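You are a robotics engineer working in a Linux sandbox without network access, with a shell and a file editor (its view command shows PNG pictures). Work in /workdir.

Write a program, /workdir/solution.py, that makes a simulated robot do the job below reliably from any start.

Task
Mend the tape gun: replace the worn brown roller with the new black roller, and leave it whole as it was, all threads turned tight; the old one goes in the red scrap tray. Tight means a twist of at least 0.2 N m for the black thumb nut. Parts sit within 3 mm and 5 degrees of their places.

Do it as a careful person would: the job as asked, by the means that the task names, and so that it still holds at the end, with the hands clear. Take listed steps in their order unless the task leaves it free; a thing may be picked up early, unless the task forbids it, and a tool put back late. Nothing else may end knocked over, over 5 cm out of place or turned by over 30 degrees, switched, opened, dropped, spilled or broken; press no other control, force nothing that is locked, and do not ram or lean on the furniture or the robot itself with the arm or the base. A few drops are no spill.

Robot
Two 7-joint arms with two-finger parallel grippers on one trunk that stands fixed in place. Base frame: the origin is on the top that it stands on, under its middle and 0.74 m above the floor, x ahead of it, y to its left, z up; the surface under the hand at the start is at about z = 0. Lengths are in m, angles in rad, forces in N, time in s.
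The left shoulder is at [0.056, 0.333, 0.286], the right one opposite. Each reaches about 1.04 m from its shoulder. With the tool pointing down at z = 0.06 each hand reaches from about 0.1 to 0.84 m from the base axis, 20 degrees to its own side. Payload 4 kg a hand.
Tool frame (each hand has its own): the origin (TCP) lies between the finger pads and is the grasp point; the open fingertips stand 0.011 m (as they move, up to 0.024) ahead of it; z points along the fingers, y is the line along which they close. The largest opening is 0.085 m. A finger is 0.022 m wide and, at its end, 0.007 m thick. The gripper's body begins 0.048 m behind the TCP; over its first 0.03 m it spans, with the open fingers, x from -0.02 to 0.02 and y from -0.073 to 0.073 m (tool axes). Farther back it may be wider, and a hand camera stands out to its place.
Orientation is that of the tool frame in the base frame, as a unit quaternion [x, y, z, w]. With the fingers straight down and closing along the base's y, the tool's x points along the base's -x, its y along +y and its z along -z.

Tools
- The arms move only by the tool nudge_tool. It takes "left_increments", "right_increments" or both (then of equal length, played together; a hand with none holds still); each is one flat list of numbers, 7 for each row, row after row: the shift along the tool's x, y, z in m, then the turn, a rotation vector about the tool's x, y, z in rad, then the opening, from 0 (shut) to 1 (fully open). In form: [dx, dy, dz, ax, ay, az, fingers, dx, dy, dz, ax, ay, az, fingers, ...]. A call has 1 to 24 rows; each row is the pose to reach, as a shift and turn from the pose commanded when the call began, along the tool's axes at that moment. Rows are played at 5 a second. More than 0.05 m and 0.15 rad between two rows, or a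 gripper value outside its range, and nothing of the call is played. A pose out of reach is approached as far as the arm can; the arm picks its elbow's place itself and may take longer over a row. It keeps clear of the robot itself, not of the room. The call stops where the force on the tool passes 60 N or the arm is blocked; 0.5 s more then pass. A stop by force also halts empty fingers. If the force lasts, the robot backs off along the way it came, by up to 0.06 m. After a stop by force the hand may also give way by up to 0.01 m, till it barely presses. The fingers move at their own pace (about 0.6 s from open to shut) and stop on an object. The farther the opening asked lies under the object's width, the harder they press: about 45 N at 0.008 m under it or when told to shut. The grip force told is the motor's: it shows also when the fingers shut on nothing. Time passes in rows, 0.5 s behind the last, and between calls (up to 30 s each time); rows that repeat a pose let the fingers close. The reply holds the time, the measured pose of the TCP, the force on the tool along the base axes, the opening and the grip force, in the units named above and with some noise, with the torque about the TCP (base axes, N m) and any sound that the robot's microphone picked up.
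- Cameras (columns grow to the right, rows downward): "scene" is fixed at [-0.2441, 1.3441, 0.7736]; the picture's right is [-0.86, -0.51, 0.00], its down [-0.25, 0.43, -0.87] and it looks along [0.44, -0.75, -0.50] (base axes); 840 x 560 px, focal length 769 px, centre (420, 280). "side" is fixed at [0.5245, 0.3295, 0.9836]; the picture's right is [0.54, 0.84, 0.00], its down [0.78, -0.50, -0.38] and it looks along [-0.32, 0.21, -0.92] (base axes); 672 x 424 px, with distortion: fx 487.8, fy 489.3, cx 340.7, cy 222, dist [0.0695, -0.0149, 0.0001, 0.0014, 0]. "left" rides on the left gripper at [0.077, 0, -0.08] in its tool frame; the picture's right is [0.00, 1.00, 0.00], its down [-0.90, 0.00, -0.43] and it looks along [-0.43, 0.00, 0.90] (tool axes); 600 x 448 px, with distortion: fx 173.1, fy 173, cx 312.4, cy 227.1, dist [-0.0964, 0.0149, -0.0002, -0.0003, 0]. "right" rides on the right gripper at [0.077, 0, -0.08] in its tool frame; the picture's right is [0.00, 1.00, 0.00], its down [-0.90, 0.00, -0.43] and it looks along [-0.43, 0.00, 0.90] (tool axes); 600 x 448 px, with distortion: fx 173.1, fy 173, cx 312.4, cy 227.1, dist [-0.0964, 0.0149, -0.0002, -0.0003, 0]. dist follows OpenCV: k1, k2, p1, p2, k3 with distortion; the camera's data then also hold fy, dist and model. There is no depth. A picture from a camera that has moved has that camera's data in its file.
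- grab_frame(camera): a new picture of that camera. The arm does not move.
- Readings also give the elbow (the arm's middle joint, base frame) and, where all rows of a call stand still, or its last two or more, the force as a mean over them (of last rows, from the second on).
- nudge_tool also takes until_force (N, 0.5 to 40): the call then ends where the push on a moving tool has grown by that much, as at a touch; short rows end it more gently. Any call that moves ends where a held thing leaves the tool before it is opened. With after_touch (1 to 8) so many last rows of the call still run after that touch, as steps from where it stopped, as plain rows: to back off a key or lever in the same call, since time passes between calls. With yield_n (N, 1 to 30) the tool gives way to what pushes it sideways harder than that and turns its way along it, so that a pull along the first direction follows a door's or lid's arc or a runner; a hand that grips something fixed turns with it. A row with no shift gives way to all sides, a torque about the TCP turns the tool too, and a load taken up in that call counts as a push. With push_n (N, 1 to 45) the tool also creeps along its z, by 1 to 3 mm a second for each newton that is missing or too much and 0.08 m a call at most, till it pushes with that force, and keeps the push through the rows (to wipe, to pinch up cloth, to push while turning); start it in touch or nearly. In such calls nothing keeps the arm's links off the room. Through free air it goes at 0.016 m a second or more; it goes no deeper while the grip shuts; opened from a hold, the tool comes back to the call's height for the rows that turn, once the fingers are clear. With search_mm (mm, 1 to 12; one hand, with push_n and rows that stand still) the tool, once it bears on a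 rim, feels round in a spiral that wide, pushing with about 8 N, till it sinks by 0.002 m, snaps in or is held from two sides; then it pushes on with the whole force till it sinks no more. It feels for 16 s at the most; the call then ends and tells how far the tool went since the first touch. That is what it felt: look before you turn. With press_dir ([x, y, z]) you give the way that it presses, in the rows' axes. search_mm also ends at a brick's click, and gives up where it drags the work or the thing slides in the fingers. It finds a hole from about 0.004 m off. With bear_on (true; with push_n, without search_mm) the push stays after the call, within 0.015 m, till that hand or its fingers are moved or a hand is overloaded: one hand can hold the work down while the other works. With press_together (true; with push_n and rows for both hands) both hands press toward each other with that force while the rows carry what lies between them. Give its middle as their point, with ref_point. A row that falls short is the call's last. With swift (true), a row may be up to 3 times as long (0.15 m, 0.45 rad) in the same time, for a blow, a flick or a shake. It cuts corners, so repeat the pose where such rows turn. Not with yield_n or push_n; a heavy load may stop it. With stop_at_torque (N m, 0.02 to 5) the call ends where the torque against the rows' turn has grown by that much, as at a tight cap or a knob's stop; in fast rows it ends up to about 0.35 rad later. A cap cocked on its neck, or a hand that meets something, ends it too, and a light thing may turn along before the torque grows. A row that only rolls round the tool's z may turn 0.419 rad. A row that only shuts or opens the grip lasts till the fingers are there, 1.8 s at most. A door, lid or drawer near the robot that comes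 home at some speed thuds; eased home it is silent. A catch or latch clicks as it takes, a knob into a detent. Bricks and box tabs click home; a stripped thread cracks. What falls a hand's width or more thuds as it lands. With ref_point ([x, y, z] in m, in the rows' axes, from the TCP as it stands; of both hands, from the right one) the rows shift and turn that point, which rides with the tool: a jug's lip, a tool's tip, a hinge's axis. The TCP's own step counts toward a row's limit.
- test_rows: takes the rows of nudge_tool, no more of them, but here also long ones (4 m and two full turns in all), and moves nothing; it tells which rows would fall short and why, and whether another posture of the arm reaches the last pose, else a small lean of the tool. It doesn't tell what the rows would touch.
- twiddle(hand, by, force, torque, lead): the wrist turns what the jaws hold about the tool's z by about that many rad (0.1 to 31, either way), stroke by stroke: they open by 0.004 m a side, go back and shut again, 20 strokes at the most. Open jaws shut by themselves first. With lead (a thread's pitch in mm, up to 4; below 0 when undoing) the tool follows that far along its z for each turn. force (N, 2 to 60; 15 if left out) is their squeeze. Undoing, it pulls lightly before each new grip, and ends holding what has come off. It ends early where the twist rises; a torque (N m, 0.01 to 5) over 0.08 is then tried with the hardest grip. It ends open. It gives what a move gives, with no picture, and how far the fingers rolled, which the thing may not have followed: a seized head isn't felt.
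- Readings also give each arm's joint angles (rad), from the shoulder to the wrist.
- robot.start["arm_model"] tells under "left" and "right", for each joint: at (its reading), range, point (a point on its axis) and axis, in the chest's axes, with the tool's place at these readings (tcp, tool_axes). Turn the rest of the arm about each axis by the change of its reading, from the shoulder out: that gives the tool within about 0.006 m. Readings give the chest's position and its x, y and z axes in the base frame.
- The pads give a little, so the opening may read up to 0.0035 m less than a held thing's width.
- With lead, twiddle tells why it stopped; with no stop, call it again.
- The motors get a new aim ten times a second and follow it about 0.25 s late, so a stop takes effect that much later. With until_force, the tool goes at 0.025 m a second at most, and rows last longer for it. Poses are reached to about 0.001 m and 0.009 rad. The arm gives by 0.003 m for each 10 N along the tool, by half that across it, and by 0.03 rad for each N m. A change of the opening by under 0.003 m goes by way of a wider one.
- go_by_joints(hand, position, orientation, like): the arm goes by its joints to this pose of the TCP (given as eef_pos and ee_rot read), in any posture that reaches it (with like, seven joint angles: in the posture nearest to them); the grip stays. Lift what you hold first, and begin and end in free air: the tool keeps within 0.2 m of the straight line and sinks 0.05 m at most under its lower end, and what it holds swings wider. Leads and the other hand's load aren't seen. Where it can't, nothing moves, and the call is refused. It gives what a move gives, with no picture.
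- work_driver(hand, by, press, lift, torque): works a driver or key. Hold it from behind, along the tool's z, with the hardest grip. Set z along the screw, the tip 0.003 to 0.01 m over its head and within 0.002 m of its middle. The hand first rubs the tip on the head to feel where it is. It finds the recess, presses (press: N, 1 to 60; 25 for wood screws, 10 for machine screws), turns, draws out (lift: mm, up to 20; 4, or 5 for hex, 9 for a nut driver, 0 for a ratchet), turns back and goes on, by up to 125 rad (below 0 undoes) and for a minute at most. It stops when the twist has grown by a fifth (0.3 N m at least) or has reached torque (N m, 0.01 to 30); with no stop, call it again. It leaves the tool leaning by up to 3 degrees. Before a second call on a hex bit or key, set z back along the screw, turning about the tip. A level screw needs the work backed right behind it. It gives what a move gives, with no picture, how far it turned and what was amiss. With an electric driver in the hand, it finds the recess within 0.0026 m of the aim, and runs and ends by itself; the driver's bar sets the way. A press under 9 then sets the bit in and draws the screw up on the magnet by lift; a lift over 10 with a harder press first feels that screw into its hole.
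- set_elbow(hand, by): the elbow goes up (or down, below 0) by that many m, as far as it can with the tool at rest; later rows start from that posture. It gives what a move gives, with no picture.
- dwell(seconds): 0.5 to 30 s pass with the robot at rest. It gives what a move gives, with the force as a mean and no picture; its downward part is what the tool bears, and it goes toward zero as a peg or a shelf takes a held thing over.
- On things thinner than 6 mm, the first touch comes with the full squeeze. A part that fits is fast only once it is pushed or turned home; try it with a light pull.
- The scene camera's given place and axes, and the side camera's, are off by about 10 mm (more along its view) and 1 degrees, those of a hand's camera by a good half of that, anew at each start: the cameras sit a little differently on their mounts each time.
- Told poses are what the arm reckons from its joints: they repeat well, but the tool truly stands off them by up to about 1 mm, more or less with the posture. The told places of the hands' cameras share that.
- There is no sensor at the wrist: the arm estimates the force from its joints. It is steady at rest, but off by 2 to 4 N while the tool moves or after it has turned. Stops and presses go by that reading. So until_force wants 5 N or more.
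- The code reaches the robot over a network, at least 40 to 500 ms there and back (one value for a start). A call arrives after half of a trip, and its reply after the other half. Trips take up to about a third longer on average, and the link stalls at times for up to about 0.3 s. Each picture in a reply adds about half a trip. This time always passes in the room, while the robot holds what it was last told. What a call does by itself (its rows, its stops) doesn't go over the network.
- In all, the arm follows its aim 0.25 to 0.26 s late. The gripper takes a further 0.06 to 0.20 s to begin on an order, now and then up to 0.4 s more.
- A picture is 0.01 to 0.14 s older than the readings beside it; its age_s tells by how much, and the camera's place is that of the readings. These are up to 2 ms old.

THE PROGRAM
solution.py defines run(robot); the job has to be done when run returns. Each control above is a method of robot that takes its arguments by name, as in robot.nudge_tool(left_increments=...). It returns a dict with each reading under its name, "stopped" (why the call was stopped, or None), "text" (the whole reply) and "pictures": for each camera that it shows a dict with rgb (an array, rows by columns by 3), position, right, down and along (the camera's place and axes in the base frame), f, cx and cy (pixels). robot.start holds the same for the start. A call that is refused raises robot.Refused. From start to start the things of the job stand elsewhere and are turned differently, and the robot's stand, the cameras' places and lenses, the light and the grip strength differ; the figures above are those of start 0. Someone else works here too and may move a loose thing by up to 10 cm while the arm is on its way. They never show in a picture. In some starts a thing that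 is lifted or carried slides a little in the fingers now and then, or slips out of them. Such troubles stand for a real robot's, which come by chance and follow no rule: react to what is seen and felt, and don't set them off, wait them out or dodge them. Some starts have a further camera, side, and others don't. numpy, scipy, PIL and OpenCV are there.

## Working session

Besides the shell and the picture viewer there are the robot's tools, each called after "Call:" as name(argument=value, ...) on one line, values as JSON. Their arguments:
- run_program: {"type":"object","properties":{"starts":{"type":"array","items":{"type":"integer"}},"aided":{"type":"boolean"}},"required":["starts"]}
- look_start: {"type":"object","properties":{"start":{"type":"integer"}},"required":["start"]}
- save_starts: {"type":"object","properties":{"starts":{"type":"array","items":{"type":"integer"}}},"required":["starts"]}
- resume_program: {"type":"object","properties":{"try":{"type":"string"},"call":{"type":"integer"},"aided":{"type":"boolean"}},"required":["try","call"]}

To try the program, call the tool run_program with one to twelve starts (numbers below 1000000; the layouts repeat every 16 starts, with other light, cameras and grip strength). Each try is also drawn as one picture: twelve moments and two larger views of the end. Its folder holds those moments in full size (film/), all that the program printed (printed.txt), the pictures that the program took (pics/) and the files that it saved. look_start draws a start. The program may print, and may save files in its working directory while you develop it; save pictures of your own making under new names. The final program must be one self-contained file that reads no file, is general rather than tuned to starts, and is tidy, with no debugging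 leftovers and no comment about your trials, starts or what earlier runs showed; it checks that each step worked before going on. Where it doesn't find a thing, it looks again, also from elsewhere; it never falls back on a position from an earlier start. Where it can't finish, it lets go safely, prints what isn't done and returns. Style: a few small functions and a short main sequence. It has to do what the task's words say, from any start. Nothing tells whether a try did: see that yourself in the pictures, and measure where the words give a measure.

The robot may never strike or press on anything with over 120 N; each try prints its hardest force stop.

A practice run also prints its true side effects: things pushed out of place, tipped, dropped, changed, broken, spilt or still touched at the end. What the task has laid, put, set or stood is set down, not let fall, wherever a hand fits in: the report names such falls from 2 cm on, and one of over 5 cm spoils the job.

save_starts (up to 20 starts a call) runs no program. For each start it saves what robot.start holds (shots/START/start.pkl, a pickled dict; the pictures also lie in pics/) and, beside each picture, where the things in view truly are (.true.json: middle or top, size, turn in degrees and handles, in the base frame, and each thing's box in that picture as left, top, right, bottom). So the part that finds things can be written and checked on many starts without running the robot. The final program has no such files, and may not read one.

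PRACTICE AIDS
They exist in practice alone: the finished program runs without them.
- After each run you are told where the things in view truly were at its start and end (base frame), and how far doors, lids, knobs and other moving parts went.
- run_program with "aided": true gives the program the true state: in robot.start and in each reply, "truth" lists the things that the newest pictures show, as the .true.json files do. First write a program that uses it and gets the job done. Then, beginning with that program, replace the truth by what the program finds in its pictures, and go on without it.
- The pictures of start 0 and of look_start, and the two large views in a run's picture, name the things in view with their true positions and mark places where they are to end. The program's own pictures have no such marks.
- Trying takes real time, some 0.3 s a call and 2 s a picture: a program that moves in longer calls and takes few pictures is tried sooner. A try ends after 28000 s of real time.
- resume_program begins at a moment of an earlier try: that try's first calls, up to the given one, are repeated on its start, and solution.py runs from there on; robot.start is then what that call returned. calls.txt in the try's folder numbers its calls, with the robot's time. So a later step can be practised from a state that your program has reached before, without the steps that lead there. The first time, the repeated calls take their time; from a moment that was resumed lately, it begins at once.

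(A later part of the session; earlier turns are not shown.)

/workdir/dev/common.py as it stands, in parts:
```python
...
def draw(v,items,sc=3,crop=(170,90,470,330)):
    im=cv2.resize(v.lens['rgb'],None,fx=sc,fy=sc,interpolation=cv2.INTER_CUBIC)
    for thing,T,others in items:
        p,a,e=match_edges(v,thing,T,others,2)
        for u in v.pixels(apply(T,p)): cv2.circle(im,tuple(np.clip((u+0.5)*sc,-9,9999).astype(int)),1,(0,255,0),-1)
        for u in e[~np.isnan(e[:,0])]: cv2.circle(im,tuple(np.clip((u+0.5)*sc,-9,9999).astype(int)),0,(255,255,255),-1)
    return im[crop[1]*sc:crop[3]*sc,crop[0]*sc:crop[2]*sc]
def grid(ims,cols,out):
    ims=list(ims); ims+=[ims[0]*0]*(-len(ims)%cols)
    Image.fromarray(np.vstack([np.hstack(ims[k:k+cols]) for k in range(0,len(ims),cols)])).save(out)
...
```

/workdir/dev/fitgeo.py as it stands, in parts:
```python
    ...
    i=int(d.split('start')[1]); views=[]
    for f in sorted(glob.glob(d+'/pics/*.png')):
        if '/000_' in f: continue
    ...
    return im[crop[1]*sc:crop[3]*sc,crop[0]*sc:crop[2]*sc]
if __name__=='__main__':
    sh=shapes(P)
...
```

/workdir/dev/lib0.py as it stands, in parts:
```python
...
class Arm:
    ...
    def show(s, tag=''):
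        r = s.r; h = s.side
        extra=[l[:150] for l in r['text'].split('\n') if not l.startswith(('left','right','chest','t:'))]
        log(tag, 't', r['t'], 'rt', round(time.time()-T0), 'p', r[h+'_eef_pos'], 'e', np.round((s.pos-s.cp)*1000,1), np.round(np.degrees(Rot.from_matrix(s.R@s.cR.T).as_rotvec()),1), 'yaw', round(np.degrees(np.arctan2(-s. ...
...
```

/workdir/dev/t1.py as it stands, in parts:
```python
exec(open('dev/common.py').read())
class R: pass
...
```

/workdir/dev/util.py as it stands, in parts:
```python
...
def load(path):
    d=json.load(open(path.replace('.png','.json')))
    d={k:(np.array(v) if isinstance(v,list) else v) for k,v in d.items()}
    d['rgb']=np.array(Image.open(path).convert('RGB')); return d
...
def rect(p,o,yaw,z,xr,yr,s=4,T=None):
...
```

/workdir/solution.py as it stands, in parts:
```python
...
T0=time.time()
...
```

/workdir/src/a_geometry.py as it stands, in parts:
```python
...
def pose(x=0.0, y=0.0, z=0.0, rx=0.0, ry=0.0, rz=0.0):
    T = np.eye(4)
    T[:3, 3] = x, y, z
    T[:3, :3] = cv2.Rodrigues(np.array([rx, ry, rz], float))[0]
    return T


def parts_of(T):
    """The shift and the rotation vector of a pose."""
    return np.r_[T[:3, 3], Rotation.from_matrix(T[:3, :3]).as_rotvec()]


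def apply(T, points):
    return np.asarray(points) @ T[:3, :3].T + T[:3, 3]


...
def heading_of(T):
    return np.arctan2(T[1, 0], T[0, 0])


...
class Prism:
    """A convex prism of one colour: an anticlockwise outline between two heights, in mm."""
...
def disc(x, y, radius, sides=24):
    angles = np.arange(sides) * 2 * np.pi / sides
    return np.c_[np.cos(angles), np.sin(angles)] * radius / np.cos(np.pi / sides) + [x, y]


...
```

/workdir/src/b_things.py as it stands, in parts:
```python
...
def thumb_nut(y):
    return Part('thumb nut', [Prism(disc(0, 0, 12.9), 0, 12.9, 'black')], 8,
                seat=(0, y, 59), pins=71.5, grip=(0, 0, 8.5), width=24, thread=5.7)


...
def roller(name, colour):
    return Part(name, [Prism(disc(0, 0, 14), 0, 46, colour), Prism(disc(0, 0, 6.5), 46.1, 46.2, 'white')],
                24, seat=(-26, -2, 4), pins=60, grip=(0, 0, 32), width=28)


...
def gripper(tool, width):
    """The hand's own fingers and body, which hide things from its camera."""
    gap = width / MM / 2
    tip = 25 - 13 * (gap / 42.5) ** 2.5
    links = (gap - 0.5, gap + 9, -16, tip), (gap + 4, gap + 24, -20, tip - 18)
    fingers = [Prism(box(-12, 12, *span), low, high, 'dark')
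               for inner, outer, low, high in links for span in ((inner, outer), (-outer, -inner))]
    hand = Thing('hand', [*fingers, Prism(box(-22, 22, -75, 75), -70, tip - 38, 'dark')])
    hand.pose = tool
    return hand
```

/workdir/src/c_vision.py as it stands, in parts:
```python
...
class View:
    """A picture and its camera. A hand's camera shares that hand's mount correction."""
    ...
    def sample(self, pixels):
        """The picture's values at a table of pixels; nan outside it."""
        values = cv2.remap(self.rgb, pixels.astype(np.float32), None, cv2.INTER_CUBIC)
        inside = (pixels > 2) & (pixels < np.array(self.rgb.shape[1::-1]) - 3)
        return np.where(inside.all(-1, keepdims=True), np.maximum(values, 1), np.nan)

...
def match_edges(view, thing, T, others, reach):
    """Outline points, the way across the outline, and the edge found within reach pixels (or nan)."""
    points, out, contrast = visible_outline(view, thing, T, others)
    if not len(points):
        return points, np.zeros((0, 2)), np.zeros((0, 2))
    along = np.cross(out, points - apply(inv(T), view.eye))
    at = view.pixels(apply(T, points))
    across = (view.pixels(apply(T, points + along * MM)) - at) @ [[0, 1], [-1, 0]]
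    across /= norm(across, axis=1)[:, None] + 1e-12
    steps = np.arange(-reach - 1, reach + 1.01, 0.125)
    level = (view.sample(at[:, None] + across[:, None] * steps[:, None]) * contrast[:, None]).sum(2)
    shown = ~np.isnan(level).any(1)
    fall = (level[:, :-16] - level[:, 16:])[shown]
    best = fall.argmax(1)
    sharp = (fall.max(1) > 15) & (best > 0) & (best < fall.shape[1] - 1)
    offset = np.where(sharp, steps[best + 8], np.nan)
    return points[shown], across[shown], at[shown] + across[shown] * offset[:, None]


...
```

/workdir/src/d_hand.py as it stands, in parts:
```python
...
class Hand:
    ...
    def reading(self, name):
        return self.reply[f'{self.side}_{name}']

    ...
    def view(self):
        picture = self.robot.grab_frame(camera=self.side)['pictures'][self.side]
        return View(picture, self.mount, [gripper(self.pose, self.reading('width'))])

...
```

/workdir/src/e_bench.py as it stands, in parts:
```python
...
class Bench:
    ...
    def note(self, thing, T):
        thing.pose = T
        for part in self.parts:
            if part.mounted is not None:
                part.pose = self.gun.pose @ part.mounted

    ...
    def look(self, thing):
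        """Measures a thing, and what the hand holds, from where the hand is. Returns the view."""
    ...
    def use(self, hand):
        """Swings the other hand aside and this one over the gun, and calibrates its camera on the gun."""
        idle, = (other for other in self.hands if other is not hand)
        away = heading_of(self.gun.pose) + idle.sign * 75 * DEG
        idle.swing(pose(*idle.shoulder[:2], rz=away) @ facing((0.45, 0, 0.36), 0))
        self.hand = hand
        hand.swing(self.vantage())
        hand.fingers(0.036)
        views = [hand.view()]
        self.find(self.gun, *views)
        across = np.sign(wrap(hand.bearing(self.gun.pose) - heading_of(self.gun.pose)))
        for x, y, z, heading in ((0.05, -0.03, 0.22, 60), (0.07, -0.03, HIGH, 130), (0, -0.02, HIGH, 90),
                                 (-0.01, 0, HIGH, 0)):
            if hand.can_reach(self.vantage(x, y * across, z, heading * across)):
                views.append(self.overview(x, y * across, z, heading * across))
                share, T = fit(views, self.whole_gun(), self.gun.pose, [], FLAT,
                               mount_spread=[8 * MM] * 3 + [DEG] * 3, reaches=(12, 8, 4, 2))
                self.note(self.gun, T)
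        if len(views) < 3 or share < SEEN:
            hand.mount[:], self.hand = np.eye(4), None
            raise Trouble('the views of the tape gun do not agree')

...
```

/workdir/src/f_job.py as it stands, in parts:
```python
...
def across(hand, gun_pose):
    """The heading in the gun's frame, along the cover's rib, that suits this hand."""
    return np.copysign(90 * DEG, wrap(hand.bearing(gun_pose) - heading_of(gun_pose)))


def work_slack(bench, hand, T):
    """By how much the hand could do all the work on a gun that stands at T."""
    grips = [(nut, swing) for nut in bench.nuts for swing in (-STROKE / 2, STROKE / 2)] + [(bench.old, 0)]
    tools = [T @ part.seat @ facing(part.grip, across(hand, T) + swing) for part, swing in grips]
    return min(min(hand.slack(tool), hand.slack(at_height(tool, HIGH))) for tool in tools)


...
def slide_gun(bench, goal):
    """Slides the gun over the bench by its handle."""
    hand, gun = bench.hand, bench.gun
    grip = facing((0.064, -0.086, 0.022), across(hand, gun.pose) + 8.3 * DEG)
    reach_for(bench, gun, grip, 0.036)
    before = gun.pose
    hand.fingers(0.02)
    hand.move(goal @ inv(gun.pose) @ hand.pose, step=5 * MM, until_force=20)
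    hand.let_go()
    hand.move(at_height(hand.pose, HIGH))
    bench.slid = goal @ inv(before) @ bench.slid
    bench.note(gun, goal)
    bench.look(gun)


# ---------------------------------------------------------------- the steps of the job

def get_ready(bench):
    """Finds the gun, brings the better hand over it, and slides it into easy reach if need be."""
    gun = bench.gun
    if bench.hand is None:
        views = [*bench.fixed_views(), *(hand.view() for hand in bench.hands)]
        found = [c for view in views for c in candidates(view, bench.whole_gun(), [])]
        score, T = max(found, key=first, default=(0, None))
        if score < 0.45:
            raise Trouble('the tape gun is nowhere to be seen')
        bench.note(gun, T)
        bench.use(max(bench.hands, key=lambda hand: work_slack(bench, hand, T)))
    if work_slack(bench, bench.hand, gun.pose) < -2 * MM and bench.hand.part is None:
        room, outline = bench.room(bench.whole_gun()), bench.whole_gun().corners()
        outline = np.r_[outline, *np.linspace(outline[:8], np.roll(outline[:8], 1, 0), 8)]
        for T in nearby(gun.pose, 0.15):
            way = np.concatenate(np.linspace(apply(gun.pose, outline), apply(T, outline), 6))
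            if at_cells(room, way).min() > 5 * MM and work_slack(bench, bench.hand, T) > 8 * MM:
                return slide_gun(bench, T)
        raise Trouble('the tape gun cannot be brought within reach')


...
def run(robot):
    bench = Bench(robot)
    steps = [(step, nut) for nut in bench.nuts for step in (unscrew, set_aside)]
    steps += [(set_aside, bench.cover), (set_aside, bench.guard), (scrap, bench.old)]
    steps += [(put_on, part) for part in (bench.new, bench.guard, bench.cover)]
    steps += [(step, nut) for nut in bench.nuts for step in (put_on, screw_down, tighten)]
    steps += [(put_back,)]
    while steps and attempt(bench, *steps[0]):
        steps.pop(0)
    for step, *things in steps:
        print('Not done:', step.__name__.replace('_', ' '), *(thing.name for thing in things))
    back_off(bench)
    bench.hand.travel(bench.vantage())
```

```bash
cd /workdir && python - <<'E'
s=open('src/f_job.py').read()
s=s.replace("""        bench.use(max(bench.hands, key=lambda hand: work_slack(bench, hand, T)))""","""        nearer_first = sorted(bench.hands, key=lambda hand: norm(hand.shoulder - T[:3, 3]))
        bench.use(max(nearer_first, key=lambda hand: min(work_slack(bench, hand, T), 0.01)))""")
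open('src/f_job.py','w').write(s)
E
cat > dev/hooks.py <<'E'


# ======== dev hooks
import time as _t, traceback as _tb, pickle as _pk
_T0=_t.time(); _LOG=open('log.txt','w'); _S=dict(t=0,n=0,truth=[],b=None,pic=0)
def log(*a): print(f"[{_S['n']} {_S['t']:.0f}s]",*a,file=_LOG,flush=True)
_print=print
def print(*a,**k):
    if 'file' not in k: log('!!',*a)
    _print(*a,**k)
_OFF={'tape gun':('orange tape gun',(56.1,-29.1,36)),'thumb nut':('black thumb nut',(0,0,6.5)),'side cover':('orange side cover',(-11,0,8)),'blue guard':('blue guard',(-16.1,6.5,25.2)),'worn roller':('worn brown roller',(0,0,23)),'new roller':('new black roller',(0,0,23)),'red scrap tray':('red scrap tray',(0,0,11))}
def _f(v,d=1): return '('+' '.join(f'{x:.{d}f}' for x in np.ravel(v))+')'
def _err(th,T=None):
    T=th.pose if T is None else T
    if T is None: return 'None'
    n,o=_OFF[th.name]; c=apply(T,np.array(o)*MM); ts=[t for t in _S['truth'] if t['name']==n and 'centre' in t]
    s=f"{_f(T[:3,3]/MM)} {heading_of(T)/DEG:.1f}d tilt {np.degrees(np.arccos(min(1,T[2,2]))):.1f}"
    if ts:
        t=min(ts,key=lambda t:norm(c-t['centre'])); s+=f" err {_f((c-t['centre'])/MM)} true {t['yaw']:.0f}d {t['tilt']}"
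    return s
class _Robot:
    def __init__(s,r): s.r=r; s.start=r.start; s.Refused=r.Refused; _S['truth']=r.start.get('truth',[])
    def __getattr__(s,name):
        def f(**k):
            r=getattr(s.r,name)(**k); _S['n']+=1; _S['t']=r.get('t',_S['t'])
            if r.get('truth'):
                for t in r['truth']:
                    old=[norm(np.subtract(o['centre'],t['centre'])) for o in _S['truth'] if o['name']==t['name'] and 'centre' in o and 'centre' in t]
                    h=_S['b'] and _S['b'].hand; held=h and h.part and _OFF[h.part.name][0]==t['name']
                    if old and min(old)>0.005 and not held: log('   MOVED',t['name'],t['centre'],t['yaw'],t['tilt'],f'by {min(old)*1000:.0f}')
                _S['truth']=r['truth']
            if name=='grab_frame': _S['pic']+=1
            if name=='test_rows' and 'short' in r['text']: log('   test',r['text'][:130])
            if name=='nudge_tool':
                side='left' if 'left_increments' in k else 'right'; o={a:b for a,b in k.items() if 'incr' not in a and a!='press_dir'}
                extra=[l[:170] for l in r['text'].split('\n') if not l.startswith(('left_','right_','left joints','right joints','chest','t:')) and 'as much as was asked' not in l]
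                if r['stopped'] or extra or 'push_n' in k: log('   call',o,_f(np.array(r[side+'_eef_pos'])/MM),'F',r[side+'_contact_force'],'w',r[side+'_width'],r[side+'_gripper_force'],'STOP' if r['stopped'] else '',extra or '')
            return r
        return f
def _wrap(owner,name,before=None,after=None):
    g=owner[name] if isinstance(owner,dict) else getattr(owner,name)
    def f(*a,**k):
        if before: before(*a,**k)
        r=g(*a,**k)
        if after: after(r,*a,**k)
        return r
    f.__name__=name
    owner.__setitem__(name,f) if isinstance(owner,dict) else setattr(owner,name,f)
_FITS=[]
def _afterfit(r,views,th,T,others,spread=FLAT,*a,**k):
    log(f"  p{_S['pic']} fit",th.name,''.join(c for c,s in zip('xyzabc',spread) if s),f'{r[0]:.2f}',_err(th,r[1]),'mount '+_f(parts_of(views[0].mount)/([MM]*3+[DEG]*3),2) if 'mount_spread' in k else '')
    v=views[-1]; _FITS.append(dict(pic=_S['pic'],name=th.name,share=r[0],T=r[1],T0=T,spread=spread,told=v.told,mount=v.mount.copy(),others=[(o.name,o.pose) for o in others],truth=_S['truth'],width=_S['b'].hand.reading('width'),tool=_S['b'].hand.pose,calib='mount_spread' in k))
_wrap(globals(),'fit',after=_afterfit)
_wrap(globals(),'attempt',before=lambda b,s,*t:(_S.update(b=b),log('STEP',s.__name__,*[x.name for x in t],f'rt {_t.time()-_T0:.0f}')),after=lambda *a:_pk.dump(_FITS,open('fits.pkl','wb')))
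_wrap(Bench,'use',before=lambda b,h:log(' USE',h.side,_err(b.gun)))
for _n in ('take','feed','slide_home','carry'):
    _wrap(globals(),_n,after=lambda r,b,*a,n=_n:log(' ',n.upper(),r if isinstance(r,(bool,np.bool_)) else '',_err(b.hand.part),'tool',_f(b.hand.pose[:3,3]/MM),f"h {heading_of(b.hand.pose)/DEG:.0f} lean {np.degrees(np.arcsin(b.hand.pose[2,0])):.0f} w {b.hand.reading('width')} g {b.hand.reading('gripper_force')}"))
_wrap(globals(),'slide_gun',before=lambda b,g:log(' SLIDE',_f((g-b.gun.pose)[:2,3]/MM)))
_run=run
def run(robot):
    try: _run(_Robot(robot)); log('END',f'rt {_t.time()-_T0:.0f}')
    except BaseException: log(_tb.format_exc()); _pk.dump(_FITS,open('fits.pkl','wb')); raise
E
cat > dev/build.sh <<'E'
cd /workdir; if [ "$1" = final ]; then cat src/*.py > solution.py; else cat src/*.py dev/hooks.py $@ > solution.py; fi; python -c "exec(open('/workdir/solution.py').read().replace(\"open('log.txt','w')\",'None'))" && wc -l solution.py
E
sh dev/build.sh
```

```text
1086 solution.py
```

Call:
run_program(starts=[3,5,10,13], aided=true)

```text
start 3: the program ran to its end; ended at 152 s after 86 calls; force stops 0; side effects: none; picture: runs/013_start3/film.png
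truly, at the start (base frame, m): orange tape gun middle [0.283, 0.228, 0.036], turned -5.0 degrees; new black roller middle [0.275, 0.444, 0.023], turned -133.0 degrees; blue guard middle [0.214, 0.269, 0.029], turned -5.0 degrees; orange side cover middle [0.219, 0.262, 0.063], turned -5.0 degrees; black thumb nut middle [0.233, 0.303, 0.065], turned -5.0 degrees; black thumb nut middle [0.226, 0.219, 0.065], turned -5.0 degrees; worn brown roller middle [0.204, 0.261, 0.027], turned -5.0 degrees; red scrap tray top [0.195, 0.022, 0.004], turned -86.0 degrees; tape gun leaflet middle [0.523, 0.245, 0.133], turned -90.0 degrees; red scrap tray middle [0.195, 0.022, 0.011], turned -86.0 degrees; green spares tray middle [0.176, 0.444, 0.011], turned -102.0 degrees; thermal printer middle [0.26, -0.325, 0.068], turned -90.0 degrees
truly, at the end (base frame, m): orange tape gun middle [0.295, 0.224, 0.036], turned -5.0 degrees; new black roller middle [0.275, 0.444, 0.023], turned -133.0 degrees; blue guard middle [0.226, 0.265, 0.029], turned -5.0 degrees; orange side cover middle [0.231, 0.258, 0.063], turned -5.0 degrees; black thumb nut middle [0.245, 0.299, 0.067], turned -28.0 degrees; black thumb nut middle [0.239, 0.216, 0.065], turned -4.0 degrees; worn brown roller middle [0.216, 0.258, 0.027], turned -5.0 degrees; red scrap tray top [0.195, 0.022, 0.004], turned -86.0 degrees; tape gun leaflet middle [0.523, 0.245, 0.133], turned -90.0 degrees; red scrap tray middle [0.195, 0.022, 0.011], turned -86.0 degrees; green spares tray middle [0.176, 0.444, 0.011], turned -102.0 degrees
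unscrew: the thumb nut does not show in its place
unscrew: the thumb nut does not show in its place
unscrew: the thumb nut does not show in its place
unscrew: the thumb nut does not show in its place
unscrew: the thumb nut does not show in its place
unscrew: the thumb nut does not show in its place
Not done: unscrew thumb nut
Not done: set aside thumb nut
Not done: unscrew thumb nut
Not done: set aside thumb nut
Not done: set aside side cover
Not done: set aside blue guard
Not done: scrap worn roller
Not done: put on new roller
Not done: put on blue guard
Not done: put on side cover
Not done: put on thumb nut
Not done: screw down thumb nut
Not done: tighten thumb nut
Not done: put on thumb nut
Not done: screw down thumb nut
Not done: tighten thumb nut
Not done: put back

start 5: the program ran to its end; ended at 158 s after 96 calls; force stops 0; side effects: none; picture: runs/013_start5/film.png
truly, at the start (base frame, m): orange tape gun middle [0.234, 0.241, 0.036], turned 0.0 degrees; new black roller middle [0.343, 0.392, 0.023], turned -18.0 degrees; blue guard middle [0.161, 0.276, 0.029], turned 0.0 degrees; orange side cover middle [0.166, 0.27, 0.063], turned 0.0 degrees; black thumb nut middle [0.177, 0.312, 0.065], turned 0.0 degrees; black thumb nut middle [0.178, 0.228, 0.065], turned 0.0 degrees; worn brown roller middle [0.151, 0.268, 0.027], turned 0.0 degrees; red scrap tray top [0.179, 0.004, 0.004], turned -129.0 degrees; red scrap tray middle [0.179, 0.004, 0.011], turned -129.0 degrees; tape gun leaflet middle [0.493, 0.316, 0.133], turned -93.0 degrees; green spares tray middle [0.177, 0.462, 0.011], turned -64.0 degrees; thermal printer middle [0.26, -0.325, 0.068], turned -90.0 degrees
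truly, at the end (base frame, m): orange tape gun middle [0.28, 0.245, 0.036], turned -3.0 degrees; new black roller middle [0.343, 0.392, 0.023], turned -18.0 degrees; blue guard middle [0.209, 0.284, 0.029], turned -3.0 degrees; orange side cover middle [0.214, 0.277, 0.063], turned -3.0 degrees; black thumb nut middle [0.227, 0.319, 0.067], turned 154.0 degrees; black thumb nut middle [0.223, 0.235, 0.065], turned -3.0 degrees; worn brown roller middle [0.199, 0.276, 0.027], turned -3.0 degrees; red scrap tray top [0.179, 0.004, 0.004], turned -129.0 degrees; tape gun leaflet middle [0.493, 0.316, 0.133], turned -93.0 degrees; green spares tray middle [0.177, 0.462, 0.011], turned -64.0 degrees; red scrap tray middle [0.179, 0.004, 0.011], turned -129.0 degrees
unscrew: the thumb nut does not show in its place
unscrew: the thumb nut does not show in its place
unscrew: the thumb nut does not show in its place
unscrew: the thumb nut does not show in its place
unscrew: the thumb nut does not show in its place
unscrew: the thumb nut does not show in its place
Not done: unscrew thumb nut
Not done: set aside thumb nut
Not done: unscrew thumb nut
Not done: set aside thumb nut
Not done: set aside side cover
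Not done: set aside blue guard
Not done: scrap worn roller
Not done: put on new roller
Not done: put on blue guard
Not done: put on side cover
Not done: put on thumb nut
Not done: screw down thumb nut
Not done: tighten thumb nut
Not done: put on thumb nut
Not done: screw down thumb nut
Not done: tighten thumb nut
Not done: put back

start 10: the program ran to its end; ended at 201 s after 102 calls; force stops 0; side effects: none; picture: runs/013_start10/film.png
truly, at the start (base frame, m): orange tape gun middle [0.287, 0.47, 0.036], turned 1.0 degrees; new black roller middle [0.406, 0.624, 0.023], turned 14.0 degrees; blue guard middle [0.214, 0.504, 0.029], turned 1.0 degrees; orange side cover middle [0.219, 0.497, 0.063], turned 1.0 degrees; black thumb nut middle [0.229, 0.54, 0.065], turned 1.0 degrees; black thumb nut middle [0.231, 0.456, 0.065], turned 1.0 degrees; worn brown roller middle [0.204, 0.495, 0.027], turned 1.0 degrees; red scrap tray top [0.298, 0.248, 0.004], turned -66.0 degrees; thermal printer middle [0.31, -0.075, 0.068], turned -90.0 degrees; tape gun leaflet middle [0.56, 0.41, 0.133], turned -89.0 degrees; green spares tray middle [0.235, 0.699, 0.011], turned -65.0 degrees; red scrap tray middle [0.298, 0.248, 0.011], turned -66.0 degrees; green plug middle [0.14, -0.161, 0.005], turned 0.0 degrees
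truly, at the end (base frame, m): orange tape gun middle [0.307, 0.48, 0.036], turned 0.0 degrees; new black roller middle [0.406, 0.624, 0.023], turned 14.0 degrees; blue guard middle [0.235, 0.516, 0.029], turned 0.0 degrees; orange side cover middle [0.24, 0.51, 0.063], turned 0.0 degrees; black thumb nut middle [0.251, 0.552, 0.068], turned 150.0 degrees; black thumb nut middle [0.251, 0.468, 0.065], turned 0.0 degrees; worn brown roller middle [0.225, 0.508, 0.027], turned 0.0 degrees; red scrap tray top [0.298, 0.248, 0.004], turned -66.0 degrees; brown order box left back ear middle [0.164, -0.793, 0.002], turned to 0.0 degrees (shut 90.0, open 0.0); green spares tray middle [0.235, 0.699, 0.011], turned -65.0 degrees; tape gun leaflet middle [0.56, 0.41, 0.133], turned -89.0 degrees; yellow earphone pack middle [0.255, -0.7, 0.011], turned 0.0 degrees; brown order box left lid wing middle [0.236, -0.804, 0.002], turned to 0.0 degrees (shut 90.0, open 0.0); brown order box left wall top middle [0.095, -0.757, 0.002], turned to -0.0 degrees (shut 90.0, open 0.0); brown order box left outer wall middle [0.095, -0.785, 0.002], turned to -0.0 degrees (shut 90.0, open 0.0); brown order box left inner wall middle [0.095, -0.73, 0.002], turned to -0.0 degrees (shut 90.0, open 0.0)
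truly, parts that move: brown order box left back ear turns from 90 (shut) to 0 (open) degrees: 0 at the start, 0 to 0 on the way, 0 at the end; brown order box left lid wing turns from 90 (shut) to 0 (open) degrees: 0 at the start, 0 to 0 on the way, 0 at the end; brown order box left outer wall turns from 90 (shut) to 0 (open) degrees: -0 at the start, -0 to -0 on the way, -0 at the end; brown order box left inner wall turns from 90 (shut) to 0 (open) degrees: -0 at the start, -0 to -0 on the way, -0 at the end; brown order box back wall turns from 90 (shut) to 0 (open) degrees: -0 at the start, -0 to -0 on the way, -0 at the end; brown order box lid turns from 90 (shut) to 0 (open) degrees: -0 at the start, -0 to -0 on the way, -0 at the end; brown order box left wall top turns from 90 (shut) to 0 (open) degrees: -0 at the start, -0 to -0 on the way, -0 at the end
unscrew: the thumb nut does not show in its place
unscrew: the thumb nut does not show in its place
unscrew: the thumb nut does not show in its place
unscrew: the thumb nut does not show in its place
unscrew: the thumb nut does not show in its place
unscrew: the thumb nut does not show in its place
Not done: unscrew thumb nut
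Not done: set aside thumb nut
Not done: unscrew thumb nut
Not done: set aside thumb nut
Not done: set aside side cover
Not done: set aside blue guard
Not done: scrap worn roller
Not done: put on new roller
Not done: put on blue guard
Not done: put on side cover
Not done: put on thumb nut
Not done: screw down thumb nut
Not done: tighten thumb nut
Not done: put on thumb nut
Not done: screw down thumb nut
Not done: tighten thumb nut
Not done: put back

start 13: the program ran to its end; ended at 213 s after 138 calls; force stops 0; side effects: none; picture: runs/013_start13/film.png
truly, at the start (base frame, m): orange tape gun middle [0.285, 0.073, 0.036], turned -4.0 degrees; new black roller middle [0.323, 0.405, 0.023], turned -39.0 degrees; blue guard middle [0.216, 0.114, 0.029], turned -4.0 degrees; orange side cover middle [0.22, 0.107, 0.063], turned -4.0 degrees; black thumb nut middle [0.234, 0.148, 0.065], turned -4.0 degrees; black thumb nut middle [0.228, 0.064, 0.065], turned -4.0 degrees; worn brown roller middle [0.205, 0.106, 0.027], turned -4.0 degrees; red scrap tray top [0.291, -0.146, 0.004], turned -109.0 degrees; tape gun leaflet middle [0.563, 0.02, 0.133], turned -88.0 degrees; red scrap tray middle [0.291, -0.146, 0.011], turned -109.0 degrees; green spares tray middle [0.249, 0.274, 0.011], turned -87.0 degrees
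truly, at the end (base frame, m): orange tape gun middle [0.286, 0.071, 0.036], turned 0.0 degrees; new black roller middle [0.323, 0.405, 0.023], turned -39.0 degrees; blue guard middle [0.214, 0.107, 0.029], turned 0.0 degrees; orange side cover middle [0.219, 0.101, 0.063], turned 0.0 degrees; black thumb nut middle [0.231, 0.143, 0.068], turned -113.0 degrees; black thumb nut middle [0.23, 0.059, 0.065], turned 0.0 degrees; worn brown roller middle [0.204, 0.099, 0.027], turned -1.0 degrees; red scrap tray top [0.291, -0.146, 0.004], turned -109.0 degrees; small computer middle [0.295, -0.8, 0.036], turned -90.0 degrees; green spares tray middle [0.249, 0.274, 0.011], turned -87.0 degrees; tape gun leaflet middle [0.563, 0.02, 0.133], turned -88.0 degrees; black plug middle [0.109, -0.624, 0.006], turned 0.0 degrees; red scrap tray middle [0.291, -0.146, 0.011], turned -109.0 degrees; postal scale middle [0.3, -0.965, 0.04], turned -90.0 degrees; red plug middle [0.045, -0.634, 0.006], turned 0.0 degrees; green plug middle [0.14, -0.561, 0.005], turned 0.0 degrees
set_aside: the thumb nut is still fast on the gun
set_aside: the thumb nut is still fast on the gun
set_aside: the thumb nut is still fast on the gun
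set_aside: the thumb nut is still fast on the gun
set_aside: the thumb nut is still fast on the gun
set_aside: the thumb nut is still fast on the gun
Not done: set aside thumb nut
Not done: unscrew thumb nut
Not done: set aside thumb nut
Not done: set aside side cover
Not done: set aside blue guard
Not done: scrap worn roller
Not done: put on new roller
Not done: put on blue guard
Not done: put on side cover
Not done: put on thumb nut
Not done: screw down thumb nut
Not done: tighten thumb nut
Not done: put on thumb nut
Not done: screw down thumb nut
Not done: tighten thumb nut
Not done: put back
```

```bash
cd /workdir && cat > dev/show.py <<'E'
# usage: show.py cols run:pic ...   overlays of all fits made on that picture
exec(open('dev/common.py').read())
MK={'tape gun':tape_gun,'thumb nut':lambda:thumb_nut(0),'side cover':side_cover,'blue guard':blue_guard,'worn roller':lambda:roller('worn roller','brown'),'new roller':lambda:roller('new roller','black'),'red scrap tray':scrap_tray}
def mk(n,T=None): t=MK[n](); t.pose=T; return t
def pics(d): return sorted((f for f in glob.glob(d+'/pics/*.png') if '/000_' not in f),key=lambda f:int(f.split('/')[-1].split('_')[0]))
def viewof(d,f):
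    return View(load(pics(d)[f['pic']-1]),f['mount'].copy(),[gripper(f['tool'],f['width'])])
if __name__=='__main__':
    ims=[]; import os; full=os.environ.get('FULL')
    for a in sys.argv[2:]:
        r,ps=a.split(':'); n,s=r.split('_'); d=f'runs/{int(n):03d}_start{s}'; F=pickle.load(open(d+'/fits.pkl','rb'))
        for p in ps.split(','):
            fs=[f for f in F if f['pic']==int(p)]
            v=viewof(d,fs[-1]) if fs else View(load(pics(d)[int(p)-1]))
            it=[(mk(f['name']),f['T'],[mk(*o) for o in f['others']]) for f in {f['name']:f for f in sorted(fs,key=lambda f:f['share'])}.values()]
            im=cv2.resize(draw(v,it,1,(0,0,999,999)),(600,448)) if full else draw(v,it,3,(210,150,410,310)).copy()
            cv2.putText(im,f'{r}:{p}',(3,14),0,0.5,(255,255,0)); ims.append(im)
    grid(ims,int(sys.argv[1]),'v/a.png')
E
head -32 runs/013_start5/log.txt | cut -c1-190; grep "nut xyz" runs/013_start13/log.txt | cut -c1-120;  grep -B1 -m1 '!!' runs/013_start13/log.txt; python dev/show.py 3 13_5:16,19 13_10:20 13_13:12,13,17
```

```text
[0 0s] STEP unscrew thumb nut rt 0
[4 0s]  USE right (192.2 274.6 0.0) 0.0d tilt 0.0 err (14.3 4.5 0.0) true 0d 0
[10 45s]   p5 fit tape gun xyc 0.86 (184.5 270.0 0.0) 1.1d tilt 0.0 err (7.1 1.0 0.0) true 0d 0 
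[10 45s]   p5 fit tape gun xyc 0.84 (184.4 269.9 0.0) 1.2d tilt 0.0 err (7.1 0.9 0.0) true 0d 0 
[10 45s]   p5 fit tape gun xyc 0.84 (184.4 269.9 0.0) 1.1d tilt 0.0 err (7.1 1.0 0.0) true 0d 0 
[10 45s]   p5 fit tape gun xyc 0.85 (184.4 269.9 0.0) 1.1d tilt 0.0 err (7.1 0.9 0.0) true 0d 0 
[13 52s]   p6 fit tape gun xyc 0.93 (177.3 270.2 0.0) 0.6d tilt 0.0 err (-0.3 0.8 0.0) true 0d 0 mount (1.01 4.85 -6.52 -0.90 0.07 0.04)
[16 55s]   p7 fit tape gun xyc 0.95 (176.9 268.3 0.0) 2.1d tilt 0.0 err (0.0 0.2 0.0) true 0d 0 mount (-1.52 6.08 -6.60 -0.71 0.96 -1.19)
[19 58s]   p8 fit tape gun xyc 0.94 (177.7 271.0 0.0) -0.4d tilt 0.0 err (-0.4 0.5 0.0) true 0d 0 mount (1.56 6.23 -6.56 -0.68 -0.23 0.97)
[22 61s]   p9 fit tape gun xyc 0.94 (177.6 270.4 0.0) -0.1d tilt 0.0 err (-0.4 0.2 0.0) true 0d 0 mount (0.62 6.69 -6.37 -0.63 0.01 0.79)
[24 64s]  SLIDE (50.0 0.0)
[26 68s]   p11 fit tape gun xyc 0.95 (177.9 270.4 0.0) -0.1d tilt 0.0 err (-0.0 0.2 0.0) true 0d 0 
[28 70s]   p12 fit tape gun xyc 1.00 (177.7 270.4 0.0) -0.0d tilt 0.0 err (-0.2 0.2 0.0) true 0d 0 
[31 73s]    MOVED orange side cover [0.166, 0.275, 0.063] -4.0 0 by 5
[31 73s]    MOVED black thumb nut [0.174, 0.232, 0.066] -4.0 0 by 5
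[31 73s]    MOVED worn brown roller [0.15, 0.274, 0.027] -4.0 0 by 6
[32 76s]    MOVED orange tape gun [0.281, 0.242, 0.036] -4.0 0 by 51
[32 76s]    MOVED blue guard [0.212, 0.283, 0.029] -5.0 0 by 51
[32 76s]    MOVED orange side cover [0.217, 0.276, 0.063] -4.0 0 by 51
[32 76s]    MOVED black thumb nut [0.231, 0.317, 0.065] -4.0 0 by 52
[32 76s]    MOVED black thumb nut [0.225, 0.233, 0.065] -4.0 0 by 51
[32 76s]    MOVED worn brown roller [0.201, 0.275, 0.027] -5.0 0 by 51
[35 79s]   p13 fit tape gun xyc 0.93 (228.3 275.0 0.0) -5.0d tilt 0.0 err (0.6 -0.8 0.0) true -5d 0 
[37 82s]   p14 fit tape gun xyc 0.99 (227.8 274.6 0.0) -5.0d tilt 0.0 err (0.2 -1.3 0.0) true -5d 0 
[39 83s]   p15 fit tape gun xyc 0.97 (227.8 274.9 0.0) -5.2d tilt 0.0 err (0.0 -1.2 0.0) true -5d 0 
[44 91s]   p16 fit tape gun xyc 0.99 (227.1 275.0 0.0) -4.8d tilt 0.0 err (-0.4 -0.6 0.0) true -4d 0 
[44 91s]   p16 fit thumb nut xyz 0.25 (230.6 317.6 58.8) -4.8d tilt 0.0 err (0.6 0.6 -0.7) true 82d 0 
[44 91s] !! unscrew: the thumb nut does not show in its place
[47 94s]   p17 fit tape gun xyc 0.98 (226.9 274.8 0.0) -4.7d tilt 0.0 err (-0.6 -0.8 0.0) true -4d 0 
[49 95s]   p18 fit tape gun xyc 0.99 (226.9 274.6 0.0) -4.7d tilt 0.0 err (-0.6 -1.0 0.0) true -4d 0 
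[54 104s]   p19 fit tape gun xyc 0.97 (226.6 275.3 0.0) -4.6d tilt 0.0 err (0.2 -1.2 0.0) true -4d 0 
[54 104s]   p19 fit thumb nut xyz 0.33 (230.0 317.5 57.4) -4.6d tilt 0.0 err (1.0 0.5 -2.1) true 169d 0 
[31 70s]   p12 fit thumb nut xyz 0.64 (235.7 147.1 62.8) -4.1d tilt 0.0 err (-0.3 0.1 3.3) true 85d 0 
[34 78s]   p13 fit thumb nut xyz 0.71 (235.2 147.2 62.4) -4.0d tilt 0.0 err (0.2 0.2 2.9) true -97d 0 
[37 87s]   p14 fit thumb nut xyz 0.68 (234.1 147.8 63.4) -3.7d tilt 0.0 err (0.1 -0.2 2.9) true 78d 0 
[40 95s]   p15 fit thumb nut xyz 0.68 (233.4 147.4 63.8) -3.5d tilt 0.0 err (0.4 -0.6 3.3) true -115d 0 
[43 103s]   p16 fit thumb nut xyz 0.72 (232.6 146.8 65.0) -2.8d tilt 0.0 err (-0.4 -0.2 3.5) true 64d 0 
[46 111s]   p17 fit thumb nut xyz 0.71 (232.0 146.2 65.0) -2.6d tilt 0.0 err (-0.0 0.2 3.5) true -119d 0 
[60 129s]    MOVED worn brown roller [0.204, 0.102, 0.027] -2.0 0 by 8
[61 130s] !! set_aside: the thumb nut is still fast on the gun
```

View /workdir/v/a.png

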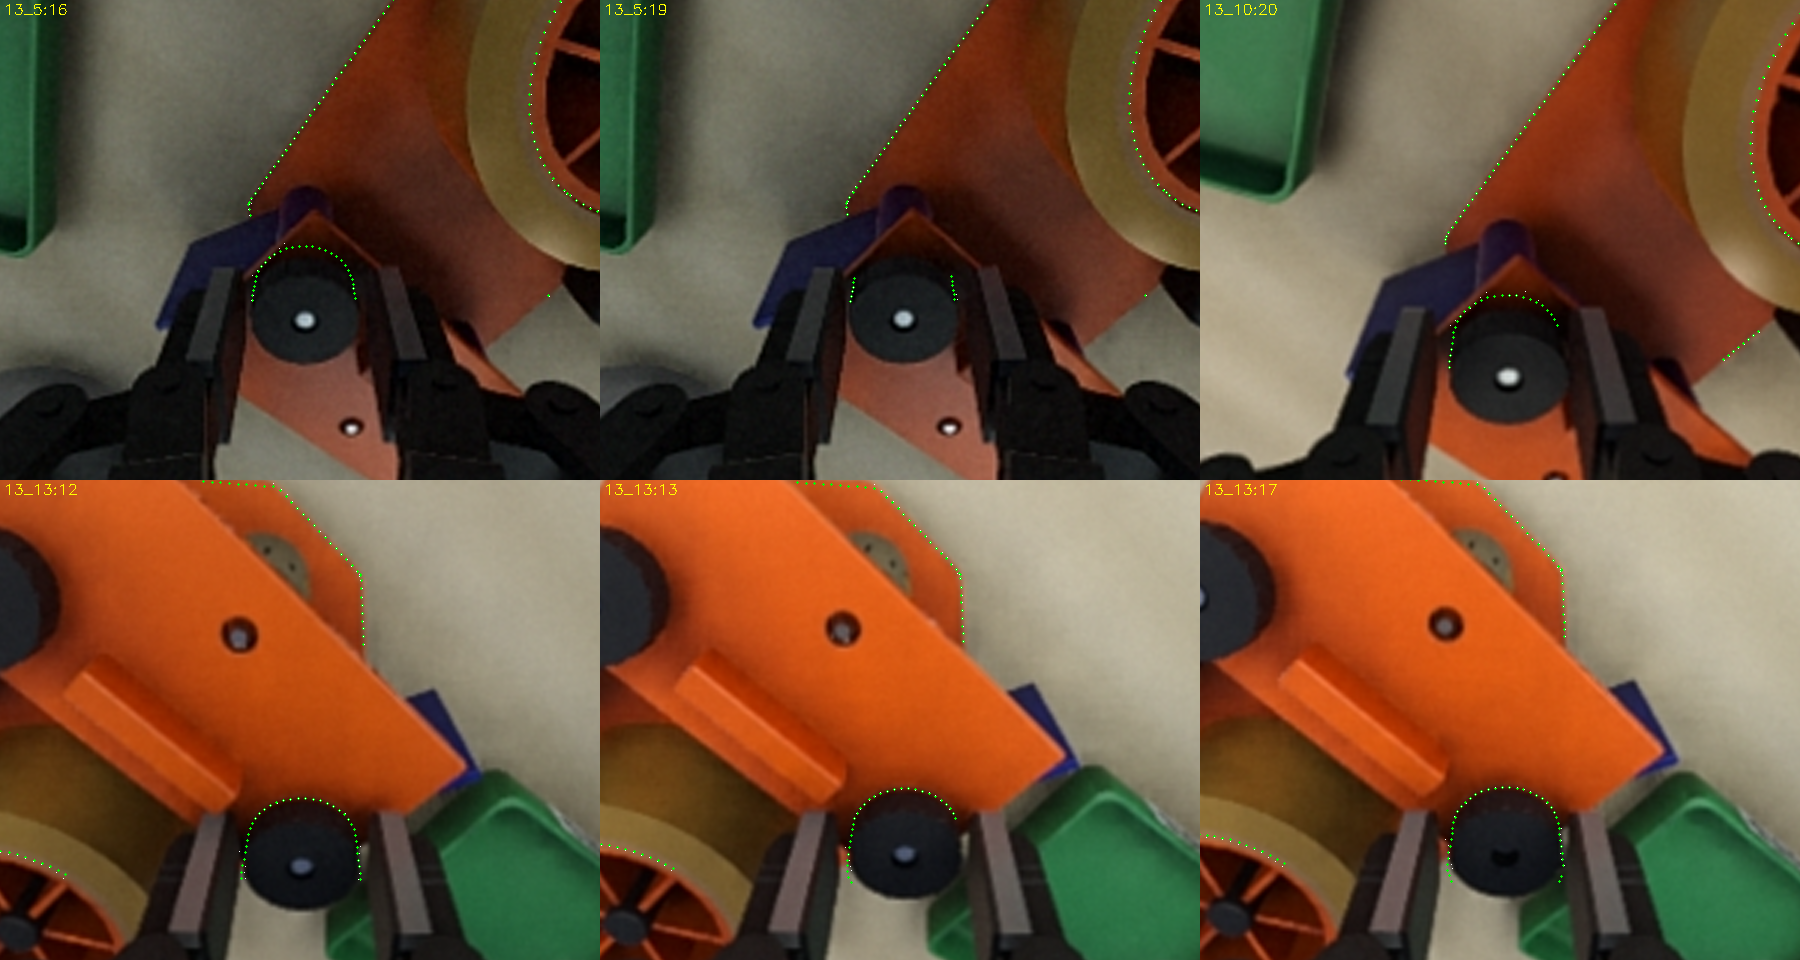

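```bash
cd /workdir && cat > dev/ed.py <<'E'
def ed(f,*pairs):
    import glob
    f,=glob.glob(f'/workdir/src/{f}_*.py'); s=open(f).read()
    for a,b in zip(pairs[::2],pairs[1::2]):
        assert s.count(a)==1,(s.count(a),a); s=s.replace(a,b)
    open(f,'w').write(s)
E
python - <<'E'
exec(open('dev/ed.py').read())
ed('b',"[Prism(disc(0, 0, 12.9), 0, 12.9, 'black')], 8,","[Prism(disc(0, 0, 12.9), 3.3, 12.9, 'black'), Prism(disc(0, 0, 7, 8), 0, 3.3, 'dark')], 8,",
"links = (gap - 0.5, gap + 9, -16, tip), (gap + 4, gap + 24, -20, tip - 18)","links = (gap - 0.5, gap + 9, -16, tip), (gap + 4, gap + 24, -20, tip - 18), (min(gap, 16) - 1, gap + 45, -48, -16)",
"-70, tip - 38, 'dark'","-80, -46, 'dark'")
ed('c',"""    level = (view.sample(at[:, None] + across[:, None] * steps[:, None]) * contrast[:, None]).sum(2)
    shown = ~np.isnan(level).any(1)
""","""    rgb = view.sample(at[:, None] + across[:, None] * steps[:, None])
    level = (rgb * contrast[:, None]).sum(2)
    shown = rgb.max((1, 2)) > 70  # neither outside the picture nor lost in the dark
""")
ed('e',"""((0.05, -0.03, 0.22, 60), (0.07, -0.03, HIGH, 130), (0, -0.02, HIGH, 90),
                                 (-0.01, 0, HIGH, 0)):""","""((0.02, 0.13, 0.22, 0), (0, -0.12, 0.17, 0), (0.13, -0.02, HIGH, 90),
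                                 (0.07, -0.03, HIGH, 140), (0, -0.02, HIGH, 90)):""")
ed('f',"+ 8.3 * DEG","+ 12.5 * DEG","""    bench.slid = goal @ inv(before) @ bench.slid
    bench.note(gun, goal)
    bench.look(gun)
""","""    bench.note(gun, goal)
    try:
        bench.look(gun)
    finally:
        bench.slid = gun.pose @ inv(before) @ bench.slid
""","""    for step, *things in steps:
        print('Not done:', step.__name__.replace('_', ' '), *(thing.name for thing in things))
""","""    if steps:
        print('Not done:', len(steps))
""")
E
cat > dev/refit.py <<'E'
# usage: refit.py name run...   redo the recorded fits of that thing with the current code
src=open('dev/show.py').read(); __name__='x'; exec(src)
h=open('dev/hooks.py').read(); _S={}; exec(h[h.index('_OFF='):h.index('class _Robot')])
for r in sys.argv[2:]:
    n,s=r.split('_'); d=f'runs/{int(n):03d}_start{s}'
    for f in pickle.load(open(d+'/fits.pkl','rb')):
        if sys.argv[1] in f['name'] and not f['calib']:
            th=mk(f['name']); _S['truth']=f['truth']; held=f['spread'][1]==0
            sh,T=fit([viewof(d,f)],th,f['T0'],[mk(*o) for o in f['others']],f['spread'],f['tool']@pose(z=PAD) if held else None)
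            print(r,f['pic'],'held' if held else '',f"{f['share']:.2f}->{sh:.2f}",_err(th,T))
E
python dev/refit.py nut 13_5 13_13 13_10 | cut -c1-130
python - <<'E'
src=open('dev/show.py').read(); __name__='x'; exec(src)
from util import rect
d='runs/013_start5'; F=pickle.load(open(d+'/fits.pkl','rb')); o=[]
for dd,p in (('runs/013_start5',11),('runs/013_start10',11)):
    F=pickle.load(open(dd+'/fits.pkl','rb')); f=[f for f in F if f['pic']==p][0]
    o.append(rect(viewof(dd,f).lens,f['T'][:3,3],heading_of(f['T']),0.034,(10,130),(-150,-30),s=5,T=f['mount']))
grid(o,2,'v/a.png')
E
```

```text
13_5 16  0.25->0.85 (230.5 317.0 59.9) -4.8d tilt 0.0 err (0.5 -0.0 0.4) true 82d 0
13_5 19  0.33->0.87 (230.0 317.1 60.1) -4.6d tilt 0.0 err (1.0 0.1 0.6) true 169d 0
13_5 22  0.18->0.81 (229.4 317.3 59.8) -4.2d tilt 0.0 err (0.4 -0.7 0.3) true -101d 0
13_5 25  0.29->0.77 (228.3 317.6 60.3) -3.9d tilt 0.0 err (0.3 -0.4 0.8) true -15d 0
13_5 28  0.33->0.88 (228.5 318.3 60.8) -3.9d tilt 0.0 err (0.5 0.3 0.3) true 63d 0
13_5 31  0.30->0.84 (227.8 318.7 61.2) -3.7d tilt 0.0 err (0.8 -0.3 0.7) true 154d 0
13_13 12  0.64->1.00 (235.8 147.4 58.9) -4.1d tilt 0.0 err (-0.2 0.4 -0.6) true 85d 0
13_13 13  0.71->0.97 (235.2 147.2 58.9) -4.0d tilt 0.0 err (0.2 0.2 -0.6) true -97d 0
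13_13 14  0.68->0.97 (234.2 147.8 60.0) -3.7d tilt 0.0 err (0.2 -0.2 -0.5) true 78d 0
13_13 15  0.68->0.97 (233.4 147.4 60.4) -3.5d tilt 0.0 err (0.4 -0.6 -0.1) true -115d 0
13_13 16  0.72->0.93 (232.6 146.8 61.3) -2.8d tilt 0.0 err (-0.4 -0.2 -0.2) true 64d 0
13_13 17  0.71->0.93 (232.1 146.2 61.4) -2.6d tilt 0.0 err (0.1 0.2 -0.1) true -119d 0
13_10 16  0.56->0.69 (245.2 562.9 59.8) -2.8d tilt 0.0 err (1.2 -0.1 0.3) true 84d 0
13_10 17  0.41->0.72 (246.8 561.5 60.5) -2.7d tilt 0.0 err (0.8 0.5 1.0) true -107d 0
13_10 20  0.44->0.89 (246.9 558.6 60.6) -1.9d tilt 0.0 err (0.9 0.6 1.1) true -19d 0
13_10 23  0.31->0.77 (248.0 558.3 60.4) -1.9d tilt 0.0 err (1.0 0.3 -0.1) true 63d 0
13_10 26  0.56->0.68 (255.7 563.1 69.1) -2.0d tilt 0.0 err (7.7 6.1 8.6) true 151d 0
13_10 27  0.42->0.83 (250.4 556.1 61.3) -1.6d tilt 0.0 err (1.4 0.1 0.8) true -30d 0
13_10 30  0.38->1.00 (250.2 552.9 61.7) -0.6d tilt 0.0 err (1.2 -0.1 0.2) true 61d 0
13_10 33  0.41->0.81 (252.3 552.1 62.0) -0.5d tilt 0.0 err (1.3 0.1 0.5) true 150d 0
```

View /workdir/v/a.png

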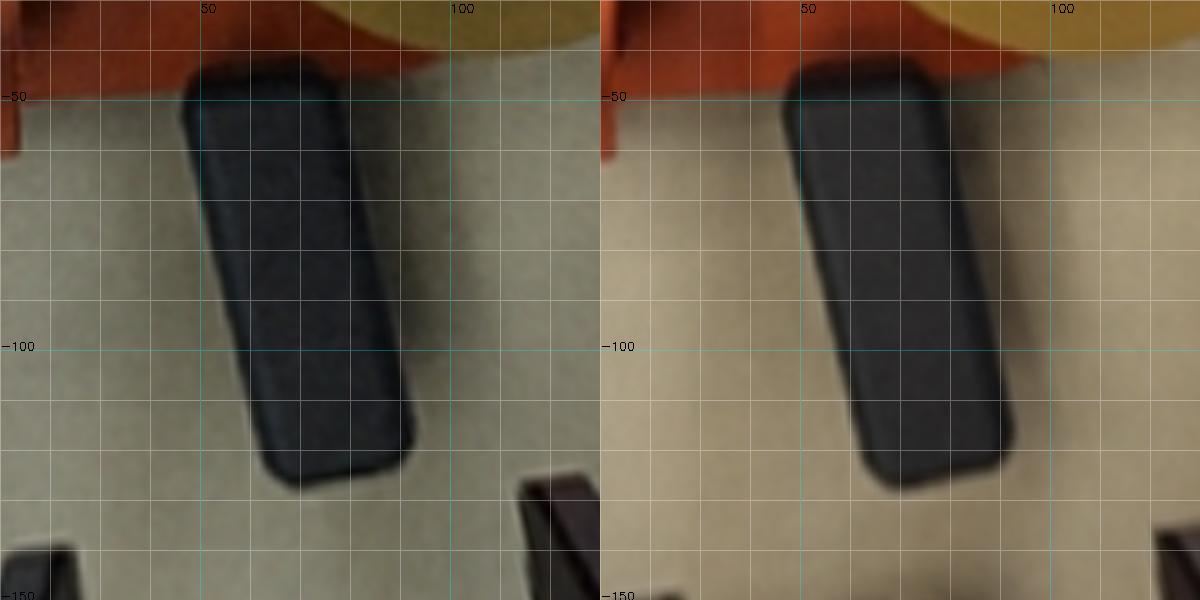

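```bash
cd /workdir && grep -E "mount|p2[1-7] |call" runs/013_start10/log.txt | cut -c1-190; python dev/show.py 3 13_10:24,25,26
```

```text
[13 53s]   p6 fit tape gun xyc 0.92 (231.1 498.3 0.0) 1.5d tilt 0.0 err (1.0 0.7 0.0) true 1d 0 mount (2.79 -3.14 3.21 -0.29 -0.02 0.04)
[16 58s]   p7 fit tape gun xyc 0.93 (231.1 499.9 0.0) -0.6d tilt 0.0 err (-0.1 0.3 0.0) true 1d 0 mount (3.61 -0.72 3.40 0.03 -0.65 1.96)
[19 61s]   p8 fit tape gun xyc 0.92 (230.9 497.9 0.0) 1.1d tilt 0.0 err (0.5 -0.2 0.0) true 1d 0 mount (1.31 -0.36 3.72 0.10 0.20 0.54)
[22 66s]   p9 fit tape gun xyc 0.91 (230.8 497.6 0.0) 1.2d tilt 0.0 err (0.5 -0.4 0.0) true 1d 0 mount (0.88 0.04 3.74 0.15 0.31 0.48)
[60 129s]   p21 fit tape gun xyc 0.99 (245.6 516.4 0.0) -1.8d tilt 0.0 err (0.7 -0.5 0.0) true -1d 0 
[62 131s]   p22 fit tape gun xyc 0.99 (245.5 516.6 0.0) -1.8d tilt 0.0 err (0.6 -0.3 0.0) true -1d 0 
[67 140s]   p23 fit tape gun xyc 0.97 (246.7 516.0 0.0) -1.9d tilt 0.0 err (0.8 0.1 0.0) true -2d 0 
[67 140s]   p23 fit thumb nut xyz 0.31 (248.1 558.8 57.7) -1.9d tilt 0.0 err (1.1 0.8 -2.8) true 63d 0 
[70 145s]   p24 fit tape gun xyc 0.99 (247.0 516.2 0.0) -2.1d tilt 0.0 err (1.0 0.1 0.0) true -2d 0 
[72 147s]   p25 fit tape gun xyc 0.99 (246.8 516.6 0.0) -2.0d tilt 0.0 err (0.8 0.6 0.0) true -2d 0 
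[77 156s]   p26 fit tape gun xyc 0.99 (248.0 515.4 0.0) -2.0d tilt 0.0 err (1.1 -0.6 0.0) true -2d 0 
[77 156s]   p26 fit thumb nut xyz 0.56 (249.5 558.1 58.4) -2.0d tilt 0.0 err (1.5 1.1 -2.1) true 151d 0 
[80 165s]   p27 fit tape gun xyc 0.98 (249.7 514.1 0.0) -1.6d tilt 0.0 err (0.9 0.5 0.0) true -1d 0 
[80 165s]   p27 fit thumb nut xyz 0.42 (250.9 556.6 58.2) -1.6d tilt 0.0 err (1.9 0.6 -2.3) true -30d 0 
```

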